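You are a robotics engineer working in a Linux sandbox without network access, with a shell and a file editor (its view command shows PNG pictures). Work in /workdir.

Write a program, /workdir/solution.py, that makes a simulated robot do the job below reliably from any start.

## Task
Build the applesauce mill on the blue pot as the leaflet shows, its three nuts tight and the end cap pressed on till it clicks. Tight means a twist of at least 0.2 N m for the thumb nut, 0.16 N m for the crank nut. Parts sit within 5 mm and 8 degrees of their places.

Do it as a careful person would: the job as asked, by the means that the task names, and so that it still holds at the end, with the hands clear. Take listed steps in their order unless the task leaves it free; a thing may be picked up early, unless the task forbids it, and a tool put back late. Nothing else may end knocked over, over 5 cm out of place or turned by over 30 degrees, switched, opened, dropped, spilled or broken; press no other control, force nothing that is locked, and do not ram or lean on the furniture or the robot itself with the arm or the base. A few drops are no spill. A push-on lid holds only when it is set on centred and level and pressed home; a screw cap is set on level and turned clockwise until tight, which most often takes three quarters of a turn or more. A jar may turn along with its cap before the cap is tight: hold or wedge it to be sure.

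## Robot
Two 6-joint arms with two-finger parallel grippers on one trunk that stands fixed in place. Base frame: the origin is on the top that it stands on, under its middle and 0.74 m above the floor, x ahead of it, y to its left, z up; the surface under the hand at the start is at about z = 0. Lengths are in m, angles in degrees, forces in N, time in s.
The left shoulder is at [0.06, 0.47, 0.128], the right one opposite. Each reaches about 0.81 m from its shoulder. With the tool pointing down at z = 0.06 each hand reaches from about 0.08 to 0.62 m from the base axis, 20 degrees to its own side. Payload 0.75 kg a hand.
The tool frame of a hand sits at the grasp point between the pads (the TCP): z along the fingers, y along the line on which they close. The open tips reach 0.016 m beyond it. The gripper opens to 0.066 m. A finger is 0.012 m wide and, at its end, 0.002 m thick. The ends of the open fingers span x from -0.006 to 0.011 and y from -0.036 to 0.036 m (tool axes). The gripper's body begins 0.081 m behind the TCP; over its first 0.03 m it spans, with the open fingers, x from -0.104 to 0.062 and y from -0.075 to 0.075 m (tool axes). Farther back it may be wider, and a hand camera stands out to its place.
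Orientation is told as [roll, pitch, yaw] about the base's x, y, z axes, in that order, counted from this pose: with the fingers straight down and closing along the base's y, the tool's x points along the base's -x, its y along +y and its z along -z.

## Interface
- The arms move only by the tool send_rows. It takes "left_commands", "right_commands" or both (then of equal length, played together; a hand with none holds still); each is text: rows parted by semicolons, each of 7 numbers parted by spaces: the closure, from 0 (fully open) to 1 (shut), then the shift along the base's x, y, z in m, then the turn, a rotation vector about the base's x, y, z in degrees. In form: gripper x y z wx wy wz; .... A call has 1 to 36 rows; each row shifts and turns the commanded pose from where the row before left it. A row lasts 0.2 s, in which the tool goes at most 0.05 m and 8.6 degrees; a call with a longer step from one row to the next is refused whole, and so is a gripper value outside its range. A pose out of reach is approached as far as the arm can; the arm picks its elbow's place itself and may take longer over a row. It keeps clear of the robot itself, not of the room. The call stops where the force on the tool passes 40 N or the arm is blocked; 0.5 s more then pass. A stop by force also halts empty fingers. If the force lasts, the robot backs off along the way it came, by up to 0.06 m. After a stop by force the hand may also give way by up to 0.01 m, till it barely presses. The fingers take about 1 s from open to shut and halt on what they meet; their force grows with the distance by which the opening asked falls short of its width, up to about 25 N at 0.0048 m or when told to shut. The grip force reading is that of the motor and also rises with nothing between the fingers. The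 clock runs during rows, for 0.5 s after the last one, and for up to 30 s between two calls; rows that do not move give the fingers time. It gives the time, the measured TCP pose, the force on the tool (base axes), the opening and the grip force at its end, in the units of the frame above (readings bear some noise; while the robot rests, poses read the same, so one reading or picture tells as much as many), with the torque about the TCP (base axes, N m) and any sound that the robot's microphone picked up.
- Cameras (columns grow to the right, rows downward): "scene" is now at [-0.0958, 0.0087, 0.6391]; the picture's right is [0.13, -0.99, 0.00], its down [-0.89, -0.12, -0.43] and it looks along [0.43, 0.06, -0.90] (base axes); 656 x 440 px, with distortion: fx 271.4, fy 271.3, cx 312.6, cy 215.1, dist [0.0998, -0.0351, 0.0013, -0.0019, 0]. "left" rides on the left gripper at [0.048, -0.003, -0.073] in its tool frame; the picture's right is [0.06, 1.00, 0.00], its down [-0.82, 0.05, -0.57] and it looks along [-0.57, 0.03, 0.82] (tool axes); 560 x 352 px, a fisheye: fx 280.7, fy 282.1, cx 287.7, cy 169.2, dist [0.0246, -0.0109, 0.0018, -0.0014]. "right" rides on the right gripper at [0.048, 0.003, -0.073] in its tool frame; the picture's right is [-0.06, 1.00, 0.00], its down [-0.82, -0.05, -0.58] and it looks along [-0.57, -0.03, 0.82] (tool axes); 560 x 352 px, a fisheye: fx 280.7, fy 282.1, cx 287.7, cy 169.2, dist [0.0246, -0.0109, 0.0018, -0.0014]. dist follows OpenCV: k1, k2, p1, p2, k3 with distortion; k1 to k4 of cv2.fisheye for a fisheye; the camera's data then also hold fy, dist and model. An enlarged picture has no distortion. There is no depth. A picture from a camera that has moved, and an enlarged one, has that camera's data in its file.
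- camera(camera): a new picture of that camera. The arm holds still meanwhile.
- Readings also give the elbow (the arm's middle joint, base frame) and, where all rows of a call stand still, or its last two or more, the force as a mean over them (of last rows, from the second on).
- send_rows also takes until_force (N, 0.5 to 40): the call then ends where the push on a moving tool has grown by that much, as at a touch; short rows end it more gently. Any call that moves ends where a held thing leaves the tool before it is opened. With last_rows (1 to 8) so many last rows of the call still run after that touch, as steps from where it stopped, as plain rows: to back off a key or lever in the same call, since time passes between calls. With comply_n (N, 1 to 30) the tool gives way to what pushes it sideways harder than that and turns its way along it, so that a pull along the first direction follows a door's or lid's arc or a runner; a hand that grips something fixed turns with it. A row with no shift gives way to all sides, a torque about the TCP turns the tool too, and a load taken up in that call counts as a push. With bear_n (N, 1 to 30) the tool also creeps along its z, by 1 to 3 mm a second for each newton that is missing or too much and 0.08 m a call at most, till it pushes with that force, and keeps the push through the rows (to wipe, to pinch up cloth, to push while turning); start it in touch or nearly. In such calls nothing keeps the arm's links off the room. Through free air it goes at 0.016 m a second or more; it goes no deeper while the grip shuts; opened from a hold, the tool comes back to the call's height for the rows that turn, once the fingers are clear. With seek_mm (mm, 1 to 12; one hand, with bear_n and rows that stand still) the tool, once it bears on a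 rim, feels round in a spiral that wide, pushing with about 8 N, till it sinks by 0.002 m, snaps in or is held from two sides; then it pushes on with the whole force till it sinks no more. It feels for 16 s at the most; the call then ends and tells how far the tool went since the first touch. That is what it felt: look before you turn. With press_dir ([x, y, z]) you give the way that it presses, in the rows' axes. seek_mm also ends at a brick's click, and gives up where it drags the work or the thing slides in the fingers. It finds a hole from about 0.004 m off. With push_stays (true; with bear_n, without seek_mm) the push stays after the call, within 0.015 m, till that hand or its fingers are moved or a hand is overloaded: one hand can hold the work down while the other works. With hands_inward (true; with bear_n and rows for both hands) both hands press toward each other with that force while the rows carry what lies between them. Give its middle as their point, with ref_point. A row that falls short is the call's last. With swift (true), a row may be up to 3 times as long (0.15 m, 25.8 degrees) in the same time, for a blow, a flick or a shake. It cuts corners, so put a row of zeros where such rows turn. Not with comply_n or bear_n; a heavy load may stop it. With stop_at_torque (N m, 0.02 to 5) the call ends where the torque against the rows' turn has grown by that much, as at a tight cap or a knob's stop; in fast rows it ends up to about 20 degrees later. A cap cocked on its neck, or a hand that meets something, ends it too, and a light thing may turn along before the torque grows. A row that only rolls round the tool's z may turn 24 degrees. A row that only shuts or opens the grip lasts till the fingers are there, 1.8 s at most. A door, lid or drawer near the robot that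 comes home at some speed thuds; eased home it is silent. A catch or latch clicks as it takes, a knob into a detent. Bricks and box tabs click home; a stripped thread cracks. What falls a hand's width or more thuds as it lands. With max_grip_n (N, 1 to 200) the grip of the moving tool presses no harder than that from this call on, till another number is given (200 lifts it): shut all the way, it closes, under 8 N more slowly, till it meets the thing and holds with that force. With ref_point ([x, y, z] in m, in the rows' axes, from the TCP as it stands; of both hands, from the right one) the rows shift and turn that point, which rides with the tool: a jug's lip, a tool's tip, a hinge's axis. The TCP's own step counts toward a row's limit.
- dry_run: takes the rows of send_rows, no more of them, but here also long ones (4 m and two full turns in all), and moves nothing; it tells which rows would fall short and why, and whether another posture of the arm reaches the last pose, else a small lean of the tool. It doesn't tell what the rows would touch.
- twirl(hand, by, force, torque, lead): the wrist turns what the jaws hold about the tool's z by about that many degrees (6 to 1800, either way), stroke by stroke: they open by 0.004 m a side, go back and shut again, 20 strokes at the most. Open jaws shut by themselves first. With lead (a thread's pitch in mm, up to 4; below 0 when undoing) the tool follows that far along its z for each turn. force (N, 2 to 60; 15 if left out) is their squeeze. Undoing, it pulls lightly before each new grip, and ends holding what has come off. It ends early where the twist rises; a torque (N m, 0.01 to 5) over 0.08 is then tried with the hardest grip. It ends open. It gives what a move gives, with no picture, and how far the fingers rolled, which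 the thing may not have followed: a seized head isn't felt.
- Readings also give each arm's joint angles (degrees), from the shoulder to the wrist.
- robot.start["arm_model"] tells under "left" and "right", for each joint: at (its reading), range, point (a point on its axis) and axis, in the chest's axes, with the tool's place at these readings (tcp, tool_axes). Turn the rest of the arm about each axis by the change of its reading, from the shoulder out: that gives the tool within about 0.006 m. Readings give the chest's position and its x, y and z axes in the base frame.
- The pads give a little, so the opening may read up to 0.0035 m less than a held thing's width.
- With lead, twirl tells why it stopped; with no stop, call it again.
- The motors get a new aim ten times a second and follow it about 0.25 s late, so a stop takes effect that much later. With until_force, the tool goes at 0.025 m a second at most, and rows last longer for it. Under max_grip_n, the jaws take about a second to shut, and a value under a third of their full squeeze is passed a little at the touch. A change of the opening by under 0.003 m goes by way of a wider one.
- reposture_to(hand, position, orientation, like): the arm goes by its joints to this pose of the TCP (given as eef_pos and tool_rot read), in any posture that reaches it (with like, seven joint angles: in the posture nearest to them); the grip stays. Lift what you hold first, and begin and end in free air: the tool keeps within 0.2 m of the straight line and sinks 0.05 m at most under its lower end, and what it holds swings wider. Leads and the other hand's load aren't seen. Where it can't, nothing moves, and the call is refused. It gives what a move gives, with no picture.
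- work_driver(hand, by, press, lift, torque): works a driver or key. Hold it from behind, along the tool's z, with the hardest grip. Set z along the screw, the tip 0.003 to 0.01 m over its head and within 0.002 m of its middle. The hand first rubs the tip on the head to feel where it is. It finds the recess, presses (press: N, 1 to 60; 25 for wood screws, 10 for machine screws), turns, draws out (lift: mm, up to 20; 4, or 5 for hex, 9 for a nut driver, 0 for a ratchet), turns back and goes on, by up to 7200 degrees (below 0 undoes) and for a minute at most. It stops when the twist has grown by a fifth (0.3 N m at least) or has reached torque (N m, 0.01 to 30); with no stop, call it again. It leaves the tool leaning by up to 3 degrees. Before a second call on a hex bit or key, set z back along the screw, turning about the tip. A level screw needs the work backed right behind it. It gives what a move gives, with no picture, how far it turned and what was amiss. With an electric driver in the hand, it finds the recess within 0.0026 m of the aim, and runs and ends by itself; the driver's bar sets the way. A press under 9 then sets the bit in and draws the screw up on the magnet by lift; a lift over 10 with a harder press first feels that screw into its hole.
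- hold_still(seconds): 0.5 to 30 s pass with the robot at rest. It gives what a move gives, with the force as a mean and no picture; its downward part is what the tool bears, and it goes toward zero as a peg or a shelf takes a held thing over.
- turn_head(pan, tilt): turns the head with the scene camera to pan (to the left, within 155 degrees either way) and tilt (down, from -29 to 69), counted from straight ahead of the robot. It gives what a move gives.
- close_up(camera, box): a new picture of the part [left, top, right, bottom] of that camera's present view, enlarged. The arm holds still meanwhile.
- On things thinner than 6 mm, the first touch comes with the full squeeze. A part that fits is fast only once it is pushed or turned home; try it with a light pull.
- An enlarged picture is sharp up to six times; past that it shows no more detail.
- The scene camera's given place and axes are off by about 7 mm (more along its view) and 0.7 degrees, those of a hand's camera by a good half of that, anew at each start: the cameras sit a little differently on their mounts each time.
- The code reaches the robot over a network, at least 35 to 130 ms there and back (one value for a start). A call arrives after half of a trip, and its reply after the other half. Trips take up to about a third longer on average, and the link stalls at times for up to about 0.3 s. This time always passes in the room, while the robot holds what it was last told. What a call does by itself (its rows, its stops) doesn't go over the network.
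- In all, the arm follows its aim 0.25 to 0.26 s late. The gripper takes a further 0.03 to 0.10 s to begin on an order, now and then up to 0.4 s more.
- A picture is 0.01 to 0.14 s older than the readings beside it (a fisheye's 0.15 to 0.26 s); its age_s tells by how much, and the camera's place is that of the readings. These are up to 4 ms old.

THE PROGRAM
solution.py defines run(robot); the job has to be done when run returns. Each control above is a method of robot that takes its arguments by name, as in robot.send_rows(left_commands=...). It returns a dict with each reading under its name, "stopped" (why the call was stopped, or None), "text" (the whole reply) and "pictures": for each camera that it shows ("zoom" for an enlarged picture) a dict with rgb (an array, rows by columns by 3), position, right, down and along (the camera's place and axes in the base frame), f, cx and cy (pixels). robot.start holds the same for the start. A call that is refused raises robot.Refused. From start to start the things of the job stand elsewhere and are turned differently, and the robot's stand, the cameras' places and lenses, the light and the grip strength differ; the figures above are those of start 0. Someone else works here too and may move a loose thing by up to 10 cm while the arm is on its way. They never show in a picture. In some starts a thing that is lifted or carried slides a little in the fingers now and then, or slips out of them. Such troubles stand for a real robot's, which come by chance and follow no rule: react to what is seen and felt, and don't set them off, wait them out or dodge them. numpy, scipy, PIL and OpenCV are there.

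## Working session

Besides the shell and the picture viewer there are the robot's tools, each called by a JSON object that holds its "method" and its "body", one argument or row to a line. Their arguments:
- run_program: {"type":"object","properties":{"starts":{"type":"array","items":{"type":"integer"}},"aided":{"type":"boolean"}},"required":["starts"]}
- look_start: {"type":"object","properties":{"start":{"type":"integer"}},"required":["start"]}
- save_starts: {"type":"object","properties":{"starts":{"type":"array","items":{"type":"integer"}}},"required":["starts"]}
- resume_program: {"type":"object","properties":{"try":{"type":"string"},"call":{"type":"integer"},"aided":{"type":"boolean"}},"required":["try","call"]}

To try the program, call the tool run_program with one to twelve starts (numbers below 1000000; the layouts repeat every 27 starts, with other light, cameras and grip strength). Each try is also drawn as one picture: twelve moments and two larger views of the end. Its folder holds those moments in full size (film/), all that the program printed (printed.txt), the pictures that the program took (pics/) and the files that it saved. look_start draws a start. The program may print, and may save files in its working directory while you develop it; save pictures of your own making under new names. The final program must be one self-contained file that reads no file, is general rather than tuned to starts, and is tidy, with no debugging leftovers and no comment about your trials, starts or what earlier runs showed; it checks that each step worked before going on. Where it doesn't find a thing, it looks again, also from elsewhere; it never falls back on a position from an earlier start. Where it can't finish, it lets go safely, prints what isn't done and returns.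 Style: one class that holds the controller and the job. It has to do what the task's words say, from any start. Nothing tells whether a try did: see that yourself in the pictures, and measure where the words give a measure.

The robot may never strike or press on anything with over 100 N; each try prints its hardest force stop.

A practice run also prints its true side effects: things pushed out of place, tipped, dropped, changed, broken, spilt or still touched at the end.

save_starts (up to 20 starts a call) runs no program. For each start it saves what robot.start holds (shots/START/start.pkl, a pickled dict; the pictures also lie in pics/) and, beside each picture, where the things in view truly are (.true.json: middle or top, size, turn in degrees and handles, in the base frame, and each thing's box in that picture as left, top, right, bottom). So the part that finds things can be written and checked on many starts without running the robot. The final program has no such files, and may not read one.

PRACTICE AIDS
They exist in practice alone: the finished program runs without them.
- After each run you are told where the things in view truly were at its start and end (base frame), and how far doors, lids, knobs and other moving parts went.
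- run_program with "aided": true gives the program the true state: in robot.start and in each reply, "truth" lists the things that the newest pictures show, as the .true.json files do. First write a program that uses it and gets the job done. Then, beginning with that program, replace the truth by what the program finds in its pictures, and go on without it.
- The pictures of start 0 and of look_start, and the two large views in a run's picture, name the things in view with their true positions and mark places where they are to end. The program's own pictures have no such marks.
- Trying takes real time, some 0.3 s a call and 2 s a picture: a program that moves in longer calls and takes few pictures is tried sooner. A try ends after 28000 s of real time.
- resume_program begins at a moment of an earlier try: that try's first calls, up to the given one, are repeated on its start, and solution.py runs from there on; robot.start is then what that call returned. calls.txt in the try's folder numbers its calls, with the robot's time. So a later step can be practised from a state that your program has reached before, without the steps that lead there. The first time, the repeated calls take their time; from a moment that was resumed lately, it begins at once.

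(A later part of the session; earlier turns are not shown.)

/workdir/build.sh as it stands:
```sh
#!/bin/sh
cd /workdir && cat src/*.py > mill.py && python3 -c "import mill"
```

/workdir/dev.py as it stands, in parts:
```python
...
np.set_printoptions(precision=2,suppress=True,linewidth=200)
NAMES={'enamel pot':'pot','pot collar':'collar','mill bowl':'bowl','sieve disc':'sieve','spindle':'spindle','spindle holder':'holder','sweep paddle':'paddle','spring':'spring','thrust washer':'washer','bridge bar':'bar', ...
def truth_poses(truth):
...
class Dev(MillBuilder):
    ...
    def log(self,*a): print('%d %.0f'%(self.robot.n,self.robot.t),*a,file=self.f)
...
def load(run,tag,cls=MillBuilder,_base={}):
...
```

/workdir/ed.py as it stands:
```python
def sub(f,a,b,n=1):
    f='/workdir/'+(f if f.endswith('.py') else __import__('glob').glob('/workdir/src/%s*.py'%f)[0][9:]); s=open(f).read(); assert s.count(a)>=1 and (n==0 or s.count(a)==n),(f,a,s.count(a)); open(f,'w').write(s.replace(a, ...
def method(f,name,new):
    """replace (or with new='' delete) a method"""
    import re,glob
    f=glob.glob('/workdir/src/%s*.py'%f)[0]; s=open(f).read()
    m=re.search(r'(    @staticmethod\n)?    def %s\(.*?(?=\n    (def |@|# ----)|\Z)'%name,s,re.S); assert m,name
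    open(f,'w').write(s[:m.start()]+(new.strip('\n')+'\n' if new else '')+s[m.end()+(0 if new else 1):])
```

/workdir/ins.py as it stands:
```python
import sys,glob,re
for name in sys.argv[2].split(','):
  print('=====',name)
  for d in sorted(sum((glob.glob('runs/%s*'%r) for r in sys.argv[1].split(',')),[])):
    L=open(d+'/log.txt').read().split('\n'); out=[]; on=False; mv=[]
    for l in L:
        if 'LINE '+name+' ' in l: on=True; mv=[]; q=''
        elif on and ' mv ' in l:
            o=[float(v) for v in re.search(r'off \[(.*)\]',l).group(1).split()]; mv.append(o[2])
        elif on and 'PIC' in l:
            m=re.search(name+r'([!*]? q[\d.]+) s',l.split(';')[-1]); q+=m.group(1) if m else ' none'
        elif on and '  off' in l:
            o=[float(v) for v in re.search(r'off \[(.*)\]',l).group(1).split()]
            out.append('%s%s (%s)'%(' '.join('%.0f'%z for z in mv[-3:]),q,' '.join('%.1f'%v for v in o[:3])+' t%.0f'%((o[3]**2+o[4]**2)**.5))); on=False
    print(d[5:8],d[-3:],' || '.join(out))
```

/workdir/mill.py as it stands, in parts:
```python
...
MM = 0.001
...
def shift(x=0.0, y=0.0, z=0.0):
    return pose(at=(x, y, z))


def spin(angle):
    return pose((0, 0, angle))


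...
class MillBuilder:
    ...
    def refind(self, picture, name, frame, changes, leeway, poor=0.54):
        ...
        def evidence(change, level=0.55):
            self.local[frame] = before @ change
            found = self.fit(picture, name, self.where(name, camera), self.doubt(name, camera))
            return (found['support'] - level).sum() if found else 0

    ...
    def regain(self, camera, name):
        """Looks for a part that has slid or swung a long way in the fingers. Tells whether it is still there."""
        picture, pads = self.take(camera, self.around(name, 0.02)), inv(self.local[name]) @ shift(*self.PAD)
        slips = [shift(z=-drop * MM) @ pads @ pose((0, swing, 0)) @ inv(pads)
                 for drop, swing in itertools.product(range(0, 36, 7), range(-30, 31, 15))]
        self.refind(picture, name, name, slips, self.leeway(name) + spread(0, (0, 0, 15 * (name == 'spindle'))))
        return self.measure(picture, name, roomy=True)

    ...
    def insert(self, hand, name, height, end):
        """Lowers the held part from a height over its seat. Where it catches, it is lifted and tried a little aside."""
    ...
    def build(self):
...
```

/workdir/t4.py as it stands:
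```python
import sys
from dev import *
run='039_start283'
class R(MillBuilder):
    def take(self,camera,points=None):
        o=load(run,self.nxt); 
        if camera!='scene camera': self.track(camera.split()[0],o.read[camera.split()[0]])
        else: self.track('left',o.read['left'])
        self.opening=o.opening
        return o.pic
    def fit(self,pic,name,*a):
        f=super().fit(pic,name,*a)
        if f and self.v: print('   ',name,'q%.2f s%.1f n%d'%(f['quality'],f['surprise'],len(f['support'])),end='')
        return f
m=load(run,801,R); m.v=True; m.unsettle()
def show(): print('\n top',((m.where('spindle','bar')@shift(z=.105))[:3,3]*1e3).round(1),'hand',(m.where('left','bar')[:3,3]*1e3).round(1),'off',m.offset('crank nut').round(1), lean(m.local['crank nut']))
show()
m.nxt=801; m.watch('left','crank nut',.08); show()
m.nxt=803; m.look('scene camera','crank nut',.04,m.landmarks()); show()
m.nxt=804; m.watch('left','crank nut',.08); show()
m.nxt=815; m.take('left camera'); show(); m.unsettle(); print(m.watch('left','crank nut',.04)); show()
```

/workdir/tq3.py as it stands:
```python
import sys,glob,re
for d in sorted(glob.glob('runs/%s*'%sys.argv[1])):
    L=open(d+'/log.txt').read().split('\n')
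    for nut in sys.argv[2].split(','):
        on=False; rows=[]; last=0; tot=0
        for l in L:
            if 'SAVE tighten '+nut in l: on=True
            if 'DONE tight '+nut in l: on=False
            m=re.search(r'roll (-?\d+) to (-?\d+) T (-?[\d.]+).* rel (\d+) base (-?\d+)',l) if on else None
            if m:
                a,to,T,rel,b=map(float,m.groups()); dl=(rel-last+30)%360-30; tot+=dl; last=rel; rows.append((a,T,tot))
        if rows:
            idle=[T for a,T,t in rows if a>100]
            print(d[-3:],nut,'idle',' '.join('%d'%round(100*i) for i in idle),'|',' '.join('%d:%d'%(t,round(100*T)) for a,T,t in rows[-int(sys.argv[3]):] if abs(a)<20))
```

```bash
cd /workdir && sed -i "s/'q%.2f s%.1f'%(f\['quality'\],f\['surprise'\]),end='')/'q%.2f s%.1f n%d'%(f['quality'],f['surprise'],len(f['support'])),end='')/" t4.py && OMP_NUM_THREADS=1 python3 t4.py | tail -3 | sed 's/crank nut/cn/g; s/   */ | /g'; cat > t5.py <<'E'
from dev import *
m=load('039_start283',815); a=m.pic['rgb']; m2=load('039_start283',804); b=m2.pic['rgb']
g=lambda x:cv2.cvtColor((255*(x/255.)**.45).astype(np.uint8),cv2.COLOR_RGB2BGR)
cv2.imwrite('v/a.jpg',np.hstack([cv2.resize(g(b)[150:400,190:440],None,fx=2.4,fy=2.4),cv2.resize(g(a)[170:420,190:440],None,fx=2.4,fy=2.4)]))
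E
python3 t5.py
```

```text
 | bar q0.82 s0.9 n188 | bar q0.81 s0.9 n188 | bowl q0.86 s2.1 n150 | paddle q0.48 s1.9 n58 | crank q0.79 s4.7 n102 | crank q0.78 s4.7 n102 | bush q0.80 s2.1 n78 | second thumb nut q0.61 s0.6 n67 | cn q0.22 s2.3 n148 | cn q0.45 s2.1 n185 | cn q0.45 s2.1 n179 | cn q0.22 s2.3 n148 | cn q0.55 s0.5 n125 | cn q0.62 s0.4 n163 | cn q0.57 s1.7 n177 | cn q0.41 s3.4 n172 | cn q0.32 s2.4 n132 | cn q0.54 s1.9 n129 | cn q0.38 s3.2 n90 | cn q0.54 s2.6 n173 | cn q0.38 s2.6 n128 | cn q0.30 s3.4 n131 | cn q0.24 s0.4 n88 | cn q0.37 s1.3 n121 | cn q0.64 s3.0 n103 | cn q0.59 s3.8 n108 | cn q0.60 s5.0 n110 | cn q0.34 s1.6 n72 | cn q0.84 s3.6 n51 | cn q0.60 s2.9 n78 | cn q0.75 s2.9 n89 | cn q0.63 s3.2 n86 | cn q0.85 s3.0 n16 | cn q0.97 s2.7 n38 | cn q0.97 s2.9 n38 | cn q0.77 s3.1 n39 | cn q0.72 s2.4 n43 | cn q0.99 s1.7 n36 | cn q0.97 s1.7 n36 | cn q0.96 s2.3 n36 | cn q0.59 s1.6 n172 | cn q0.22 s2.3 n148 | cn q0.45 s2.1 n184 | cn q0.46 s2.1 n181 | cn q0.22 s2.3 n148 | cn q0.46 s2.1 n183 | cn q0.46 s2.1 n178{'bar': True, 'bowl': True, 'paddle': True, 'crank': True, 'spindle': None, 'bush': True, 'second thumb nut': True, 'first thumb nut': None, 'washer': None, 'cn': False}

 top [-3.1 -1.1 35.5] hand [ 3.3 | 2.6 55.9] off [-4.8 | 3.2 | 7.5 -1.5 -3. | 1.8] 179.2114641082458
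```

View /workdir/v/a.jpg

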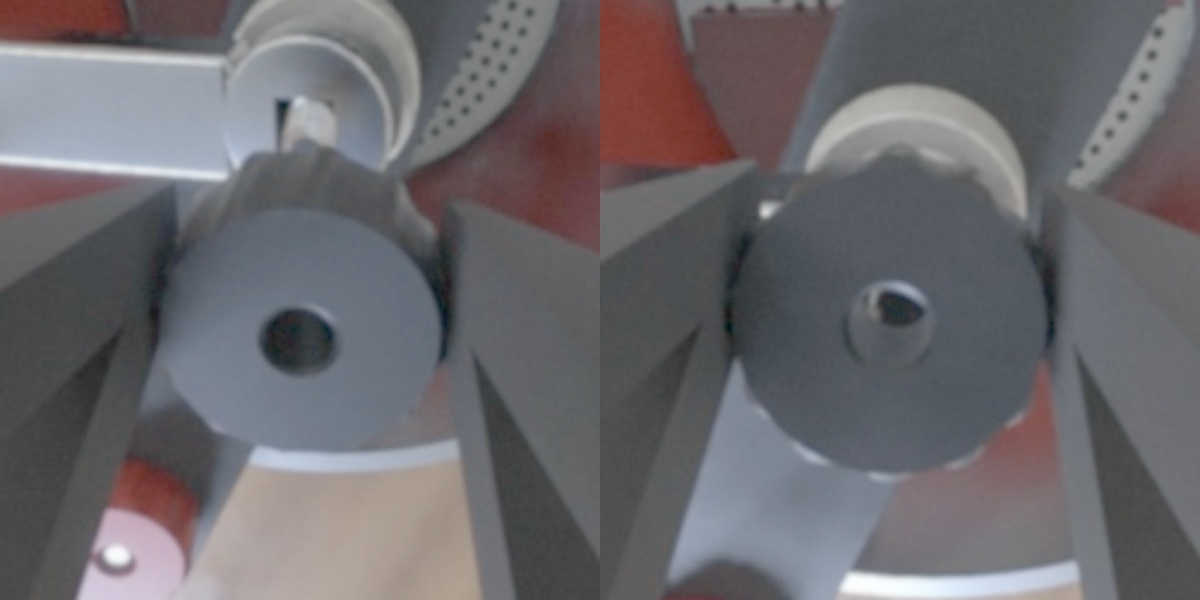

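```bash
cd /workdir && cat > e5.py <<'E'
from ed import *
sub('20','range(0, 36, 7), range(-30, 31, 15))','range(0, 36, 7), range(-60, 61, 15))')
sub('20',"return (found['support'] - level).sum() if found else 0","return (found['support'] - level).sum() if found and len(found['support']) > 55 else 0")
E
python3 e5.py; ./build.sh; for i in 1; do OMP_NUM_THREADS=1 python3 t4.py | tail -3 | sed 's/crank nut/cn/g; s/   */ | /g' | cut -c150-700; OMP_NUM_THREADS=1 python3 t4.py | tail -1; done; cat full.py; cat src/50_search.py
```

```text
.80 s2.1 n78 | second thumb nut q0.61 s0.6 n67 | cn q0.22 s2.3 n148 | cn q0.45 s2.1 n185 | cn q0.45 s2.1 n179 | cn q0.22 s2.3 n148 | cn q0.54 s2.9 n171 | cn q0.69 s1.3 n158 | cn q0.56 s0.5 n125 | cn q0.61 s0.5 n166 | cn q0.47 s2.2 n179 | cn q0.42 s3.3 n170 | cn q0.32 s2.4 n135 | cn q0.31 s4.0 n133 | cn q0.16 s2.7 n161 | cn q0.67 s3.4 n151 | cn q0.68 s2.1 n155 | cn q0.55 s1.9 n129 | cn q0.41 s3.7 n82 | cn q0.46 s3.5 n182 | cn q0.33 s2.5 n129 | cn q0.31 s3.7 n129 | cn q0.22 s4.5 n131 | cn q0.22 s4.6 n155 | cn q0.67 s4.5 n153 | cn q0.66 s3.7 n152 |


 top [-3.1 -1.1 35.5] hand [ 3.3  2.6 55.9] off [  0.3  -2.2  12.3 -31.2 -32.4   0.1] 137.4334976687323
import sys; sys.path.insert(0,'/workdir')
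from dev import *
def run(robot):
    Dev(robot).build()

    # ---- Finding things on the table ----

    def miscolour(self, picture, name, T, careful=True):
        """A penalty for how unlike its own colour a thing would look at pose T in the camera's frame."""
        camera, points = picture['camera'], moved(T, self.skins[name][::len(self.skins[name]) // 200 + 1])
        if careful:
            points = points[self.in_sight(moved(self.where(camera), points), camera, but=[name])]
        pixels = self.project(picture, points)
        x, y = pixels[self.inside(picture, pixels)].astype(int).T
        if len(x) < 10:
            return 1
        if 'level' not in picture:
            picture['level'] = np.log(np.median(picture['rgb'][::8, ::8], (0, 1)) + 8).mean()
        red, green, blue = np.log(np.median(picture['rgb'][y, x], 0) + 8)
        usual, leeway = next(colour for names, colour in self.COLOURS.items() if name in names)
        tint = np.array([(red + green + blue) / 3 - picture['level'], red - green, blue - green])
        return 0.04 * max(0, norm((tint - usual) / leeway) ** 2 - 1)

    def table_view(self, picture, offset=(0, 0, 0)):
        """The homography from a place on the table to the pixel of the point that lies at an offset from it."""
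        lens = np.array([(picture['f'], 0, picture['cx']), (0, picture['f'], picture['cy']), (0, 0, 1)])
        return lens @ (inv(self.where(picture['camera'])) @ shift(*offset))[:3, [0, 1, 3]]

    def scan(self, picture, name):
        """Tries the model at all places on the table that an enlarged picture shows; gives the best, with scores."""
        camera, maps = self.where(picture['camera']), self.edge_maps(picture, 2)
        size = maps.shape[2] // 3, maps.shape[1] // 3
        onto_table = inv(self.table_view(picture)) @ np.diag([3, 3, 1])

        def place(x, y):
            point = onto_table @ (x, y, 1)
            return shift(*point[:2] / point[2])

        scores, stances = [], self.stances(name)
        for stance in stances:
            T = inv(camera) @ place(size[0] / 2, size[1] / 2) @ stance
            eye = inv(T)[:3, 3]
            points, tangents, lifted = self.outline(self.SHAPES[name], eye, np.ptp(self.skins[name], axis=0).max() / 14)
            seen = np.flatnonzero(~self.hidden(self.SHAPES[name], lifted, eye))
            seen = seen[::len(seen) // 70 + 1]
            bins = self.traced(picture, T, points[seen], tangents[seen])[2]
            scores.append(sum(cv2.warpPerspective(maps[b], self.table_view(picture, point) @ onto_table, size,
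                                                  borderValue=0.1, flags=cv2.INTER_NEAREST | cv2.WARP_INVERSE_MAP)
                              for b, point in zip(bins, moved(stance, points[seen]))) / len(seen))
        best, which = np.max(scores, 0), np.argmax(scores, 0)
        peaks = np.argwhere((best == cv2.dilate(best, np.ones((7, 7)))) & (best > 0.15))
        peaks = sorted(peaks, key=lambda peak: -best[tuple(peak)])[:40]
        poses = [(best[y, x], place(x, y) @ stances[which[y, x]]) for y, x in peaks]
        return [(score - self.miscolour(picture, name, inv(camera) @ T, False), T) for score, T in poses]

    def resting(self, name, angle):
        """A thing on the table, with its middle over the origin and its top leaning toward x by an angle."""
        T = pose((0, abs(angle), 0)) @ spin(90 * np.sign(angle) * (name == 'crank'))
        points = moved(T, self.skins[name])
        return shift(*-points.mean(0)[:2], -points[:, 2].min()) @ T if name in self.TOPPLED else T

    def stances(self, name):
        """The poses in which a thing may rest over the origin. One that has gone astray may have fallen over."""
        turns = {'pot': range(0, 180, 12), 'bowl': range(0, 180, 9), 'paddle': range(0, 180, 12),
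                 'bar': range(0, 180, 5), 'crank': range(0, 360, 10), 'holder': range(0, 90, 10), 'spindle': ()}
        ways = [(turn, 0) for turn in turns.get(name, [0])]
        if name in self.origin:
            step = {'spindle': 6, 'crank': 10}.get(name, 20)
            ways += itertools.product(range(0, 360, step), self.TOPPLED.get(name, ()))
        return [spin(turn) @ self.resting(name, angle) for turn, angle in ways]

    def vacant(self, name, T):
        """Whether a thing could stand at this pose, on the table and clear of all that is known."""
        points = moved(T, self.skins[name][::5])
        low = [moved(self.where(other), self.skins[other]) for other in self.things() if other != name]
        low = np.vstack([np.zeros((1, 3)), *[p[p[:, 2] < 0.03] for p in low]])
        on_table = (np.clip(points[:, :2], *self.TABLE) == points[:, :2]).all(1).mean() > 0.1
        return on_table and (KDTree(low).query(points, distance_upper_bound=0.004)[0] < 1).mean() < 0.15

    def forget(self, name):
        for other in [other for other in self.things() if name in self.chain(other)]:
            del self.local[other]

    def best_turn(self, picture, name, T):
        """The turn about its own axis with which a thing at pose T in the camera's frame matches the picture best."""
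        def score(turn):
            pixels, _, bins, _ = self.traced(picture, T @ turn, *self.visible_outline(picture, name, T @ turn))
            x, y = np.round(pixels).astype(int).T
            return (self.edge_maps(picture, 2)[bins, y, x] - 0.2).sum()

        return max((spin(a) for a in range(0, 180, 3)), key=score)

    def claim(self, camera, name, guess):
        """Looks closely at a guess. If the thing is there, it is known from now on."""
        def attempt(T):
            turn = {'leaflet': 1.5, 'other leaflet': 1.5}.get(name, 7 if len(self.stances(name)) > 1 else 0)
            self.local[name] = T
            leeway = self.level(name, (4, 4, 0.2), (0.3, 0.3, turn)) + spread(1, 3) * self.toppled(name)
            self.add_frame(name, None, T, leeway)
            return self.fit(picture, name, self.where(name, camera), self.doubt(name, camera))

        def merit(T):
            fit = attempt(T)
            return fit['quality'] - 0.05 * self.toppled(name) if fit else 0

        self.add_frame(name, None, guess, spread(0, 0))
        picture = self.take(camera, self.around(name, 0.025))
        found = picture and attempt(guess)
        if found and name in ('pot', 'bowl', 'paddle'):
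            found = attempt(guess @ self.best_turn(picture, name, found['pose']))
        elif found and name in ('crank', 'spindle'):
            about_turn = pose((0, 0, 180), (0.06, 0, 0)) if name == 'crank' else pose((180, 0, 0), (0, 0, 0.109))
            found = attempt(max(guess, guess @ about_turn, key=merit))
        elif found and name in self.origin and name in self.TOPPLED:
            found = attempt(max([self.middle(name) @ stance for stance in self.stances(name)], key=merit))
        if not (found and found['quality'] - self.miscolour(picture, name, found['pose']) > 0.5
                and self.vacant(name, self.where(camera) @ found['pose'])):
            self.forget(name)
            return False
        self.loosen(name, self.level(name, (30, 30, 0), 0) + spread(3, 1) * ('leaflet' in name))
        self.learn(name, camera, found['information'], found['pull'])
        if name == 'holder' and 'spindle' not in self.local:
            self.add_frame('spindle', name, shift(z=0.005), spread((0.4, 0.4, 0.2), (0.7, 0.7, 5)))
        return True

    def search(self, pictures, names):
        """Finds those of the things that are not known yet and that the pictures show."""
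        camera = pictures[0]['camera']
        for name in [name for name in names if name not in self.local]:
            guesses = [guess for picture in pictures for guess in self.scan(picture, name) if guess[0] > 0.24]
            tried = []
            for _, T in sorted(guesses, key=lambda g: (sum(norm(g[1][:2, 3] - p) < 0.015 for p in self.misses), -g[0])):
                if len(tried) == 3 + self.setbacks:
                    break
                points = moved(T, self.skins[name][::len(self.skins[name]) // 60 + 1])
                if (all(norm(points.mean(0) - middle) > 0.012 for middle in tried)
                        and self.in_sight(points, camera).mean() > 0.25 and self.vacant(name, T)):
                    tried.append(points.mean(0))
                    if self.claim(camera, name, T):
                        break

    def table_tiles(self):
        corners = itertools.product(((-0.02, 0.33), (0.27, 0.75)), ((0.17, 0.62), (-0.19, 0.24), (-0.56, -0.12)))
        return [self.take('scene camera', list(itertools.product(x, y, [0]))) for x, y in corners]

    def chart_clutter(self, tiles):
        """Sharp edges on the table that no known thing explains are other people's things, of unknown height."""
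        cell = np.array([(0, self.CELL, self.MAP_CORNER[0]), (self.CELL, 0, self.MAP_CORNER[1]), (0, 0, 1)])
        edges = np.zeros(self.MAP, np.float32)
        for tile in tiles:
            tint = np.log(tile['smooth'] + 25)
            steps = norm(cv2.morphologyEx(tint, cv2.MORPH_GRADIENT, np.ones((4, 4))), axis=2)
            steps = cv2.warpPerspective(cv2.dilate(steps, np.ones((3, 3))), self.table_view(tile) @ cell,
                                        self.MAP[::-1], flags=cv2.WARP_INVERSE_MAP)
            edges = np.maximum(edges, steps)
        places = np.indices(self.MAP).reshape(2, -1).T * self.CELL + self.MAP_CORNER
        clutter = (edges > 0.3).ravel()
        for offset in 0.011 * np.array([(0, 0), (1, 1), (1, -1), (-1, 1), (-1, -1), (1, 0), (-1, 0), (0, 1), (0, -1)]):
            clutter[clutter] = self.in_sight(np.pad(places[clutter] + offset, ((0, 0), (0, 1))), 'scene camera')
        clutter = cv2.morphologyEx(clutter.reshape(self.MAP).astype(np.float32), cv2.MORPH_CLOSE, np.ones((9, 9)))
        self.unknown = 0.065 * cv2.dilate(cv2.medianBlur(clutter, 5), np.ones((5, 5)))
        # Behind the hindmost thing there may be a wall, and the robot keeps its arms well off its mast.
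        self.unknown[np.flatnonzero((self.relief()[0] >= 0).any(1))[-1]:] = 0.4
        self.unknown[(norm(places - (-0.02, 0), axis=1) < 0.07).reshape(self.MAP)] = 0.3

    def viewpoint(self, places, hope):
        """The hand and the pose from which most of the hopeful places can be seen, and which of them those are."""
        relief, views = self.relief(), []
        for place in self.random.choice(places, 150, p=hope / hope.sum()):
            hand, tilt = self.HANDS[self.random.integers(2)], self.random.uniform(-10, 25)
            tool = self.tool_at(place, bearing(place - self.shoulder[hand]) + self.random.uniform(-100, 100), tilt)
            tool = tool @ shift(0.03, 0, -self.random.uniform(0.15, 0.28))
            strain = self.strain(hand, tool, self.WIDEST, 0, relief)
            if strain < 12:
                camera = tool @ self.local[hand + ' camera']
                x, y, z = moved(inv(camera), places).T
                seen = (abs(x) < 0.7 * z) & (-0.6 * z < y) & (y < -0.05 * z)
                seen[seen] = self.in_sight(places[seen], None, self.HANDS, camera[:3, 3])
                views.append((hope @ seen / (1 + strain / 30), hand, tool, seen))
        if not views:
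            raise Mishap('no hand can look at the table')
        return max(views, key=lambda view: view[0])[1:]

    def hunt(self, names, looks):
        """Looks for missing things with the hands' cameras, first in hidden places and where they were last."""
        (x0, y0), (x1, y1) = self.TABLE
        places = np.mgrid[x0 + 0.03:x1 - 0.02:0.015, y0 + 0.05:y1 - 0.02:0.015, 0.003:0.004].reshape(3, -1).T
        places = places[self.relief()[1][self.cells(places)] < 0]
        hope = np.where(self.in_sight(places, 'scene camera'), 0.03, 1)
        for name in set(names) & set(self.origin):
            hope[norm((places - self.origin[name][:3, 3])[:, :2], axis=1) < 0.13] *= 40
        for _ in range(looks):
            if all(name in self.local for name in names):
                break
            hand, tool, seen = self.viewpoint(places, hope)
            hope[seen] *= 0.02
            self.use(hand)
            self.open_to(hand, self.WIDEST)
            self.travel(hand, tool)
            camera = self.where(hand + ' camera')
            self.search([self.take(hand + ' camera', moved(camera, [(x - 0.36, -0.65, 1), (x + 0.36, 0.1, 1)]))
                         for x in (-0.5, 0, 0.5)], names)

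    def lose(self, name):
        """Notes that a thing is not where it was believed to be."""
        name = 'holder' if self.parent[name] == 'holder' else name
        self.origin[name] = self.where(name)
        self.misses.append(self.origin[name][:2, 3])
        self.forget(name)

    def review(self):
        """Looks whether the things on the table still stand where they were, and finds those that were moved."""
        tiles, camera = self.table_tiles(), 'scene camera'
        loose = [name for name in self.SOUGHT[2:] if name in self.local and not self.parent[name]]
        for name in [name for name in loose if name != 'pot' or self.mill() == ['pot']]:
            fits = [self.fit(tile, name, self.where(name, camera), self.doubt(name, camera)) for tile in tiles]
            if max((fit['quality'] for fit in fits if fit), default=1) < 0.45:
                before = dict(self.local), self.cov.copy()
                self.forget(name)
                self.search(tiles, [name])
                if name not in self.local:
                    self.local, self.cov = before

    def locate(self, name):
        """Finds a missing thing: near where it was last, anywhere on the table, or at last from close by."""
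        if name == 'spindle':
            self.forget('holder')
            self.locate('holder')
            if name not in self.origin or self.look('scene camera', name, 0.03)[name] is not False:
                return
            self.forget(name)
        self.park_both()
        if name in self.origin:
            corners = np.array(list(itertools.product((-0.13, 0.13), (-0.13, 0.13), [0])))
            picture = self.take('scene camera', corners + self.origin[name][:3, 3] * (1, 1, 0))
            if picture:
                self.search([picture], [name])
        if name not in self.local:
            self.search(self.table_tiles(), [name])
        self.hunt([name], 12)
        if name not in self.local:
            raise Mishap(f'the {name} is nowhere to be seen')

    def survey(self):
        """Gets the arms out of the way and finds all that is on the table."""
        for hand in self.HANDS:
            self.reset_aim(hand)
            self.learn_mount(hand)
            self.park(hand)
        self.note(self.robot.turn_head(pan=0, tilt=57))
        self.add_frame('scene camera', None, self.given_pose(self.take('scene camera')), spread((6, 6, 10), 0.7))
        self.search([self.take('scene camera', [(0.7, 2, 0.6), (0, -2, 0)])], self.SOUGHT[:2])
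        tiles = self.table_tiles()
        self.search(tiles, self.SOUGHT[2:])
        self.hunt(self.SOUGHT[2:], 8)
        self.chart_clutter(tiles)
```

```bash
cd /workdir
cat > stress.py <<'E'
import sys; sys.path.insert(0,'/workdir')
from dev import *
class Stress(Dev):
    def line_up(self,hand,name,height):
        self.done=getattr(self,'done',set())
        if name not in self.done:
            self.done.add(name); S=int(os.getcwd().split('start')[-1]); a=np.random.default_rng(S+len(self.done)*1000).uniform(0,360)
            d={'collar':6,'bowl':5,'sieve':5}.get(name,3)
            self.local['seat']=self.local['seat']@spin(a)@shift(d*MM)@spin(-a); self.log('STRESS',name,round(a))
        return super().line_up(hand,name,height)
def run(robot):
    S=int(os.getcwd().split('start')[-1])
    (Stress if S%2 else Dev)(robot).build()
E
awk 'length>120' mill.py; cp stress.py solution.py
```

```text
            there[n] = picture and self.measure(picture, n, roomy=n == name or (n == 'crank' and name in ('grip', 'cap')))
```

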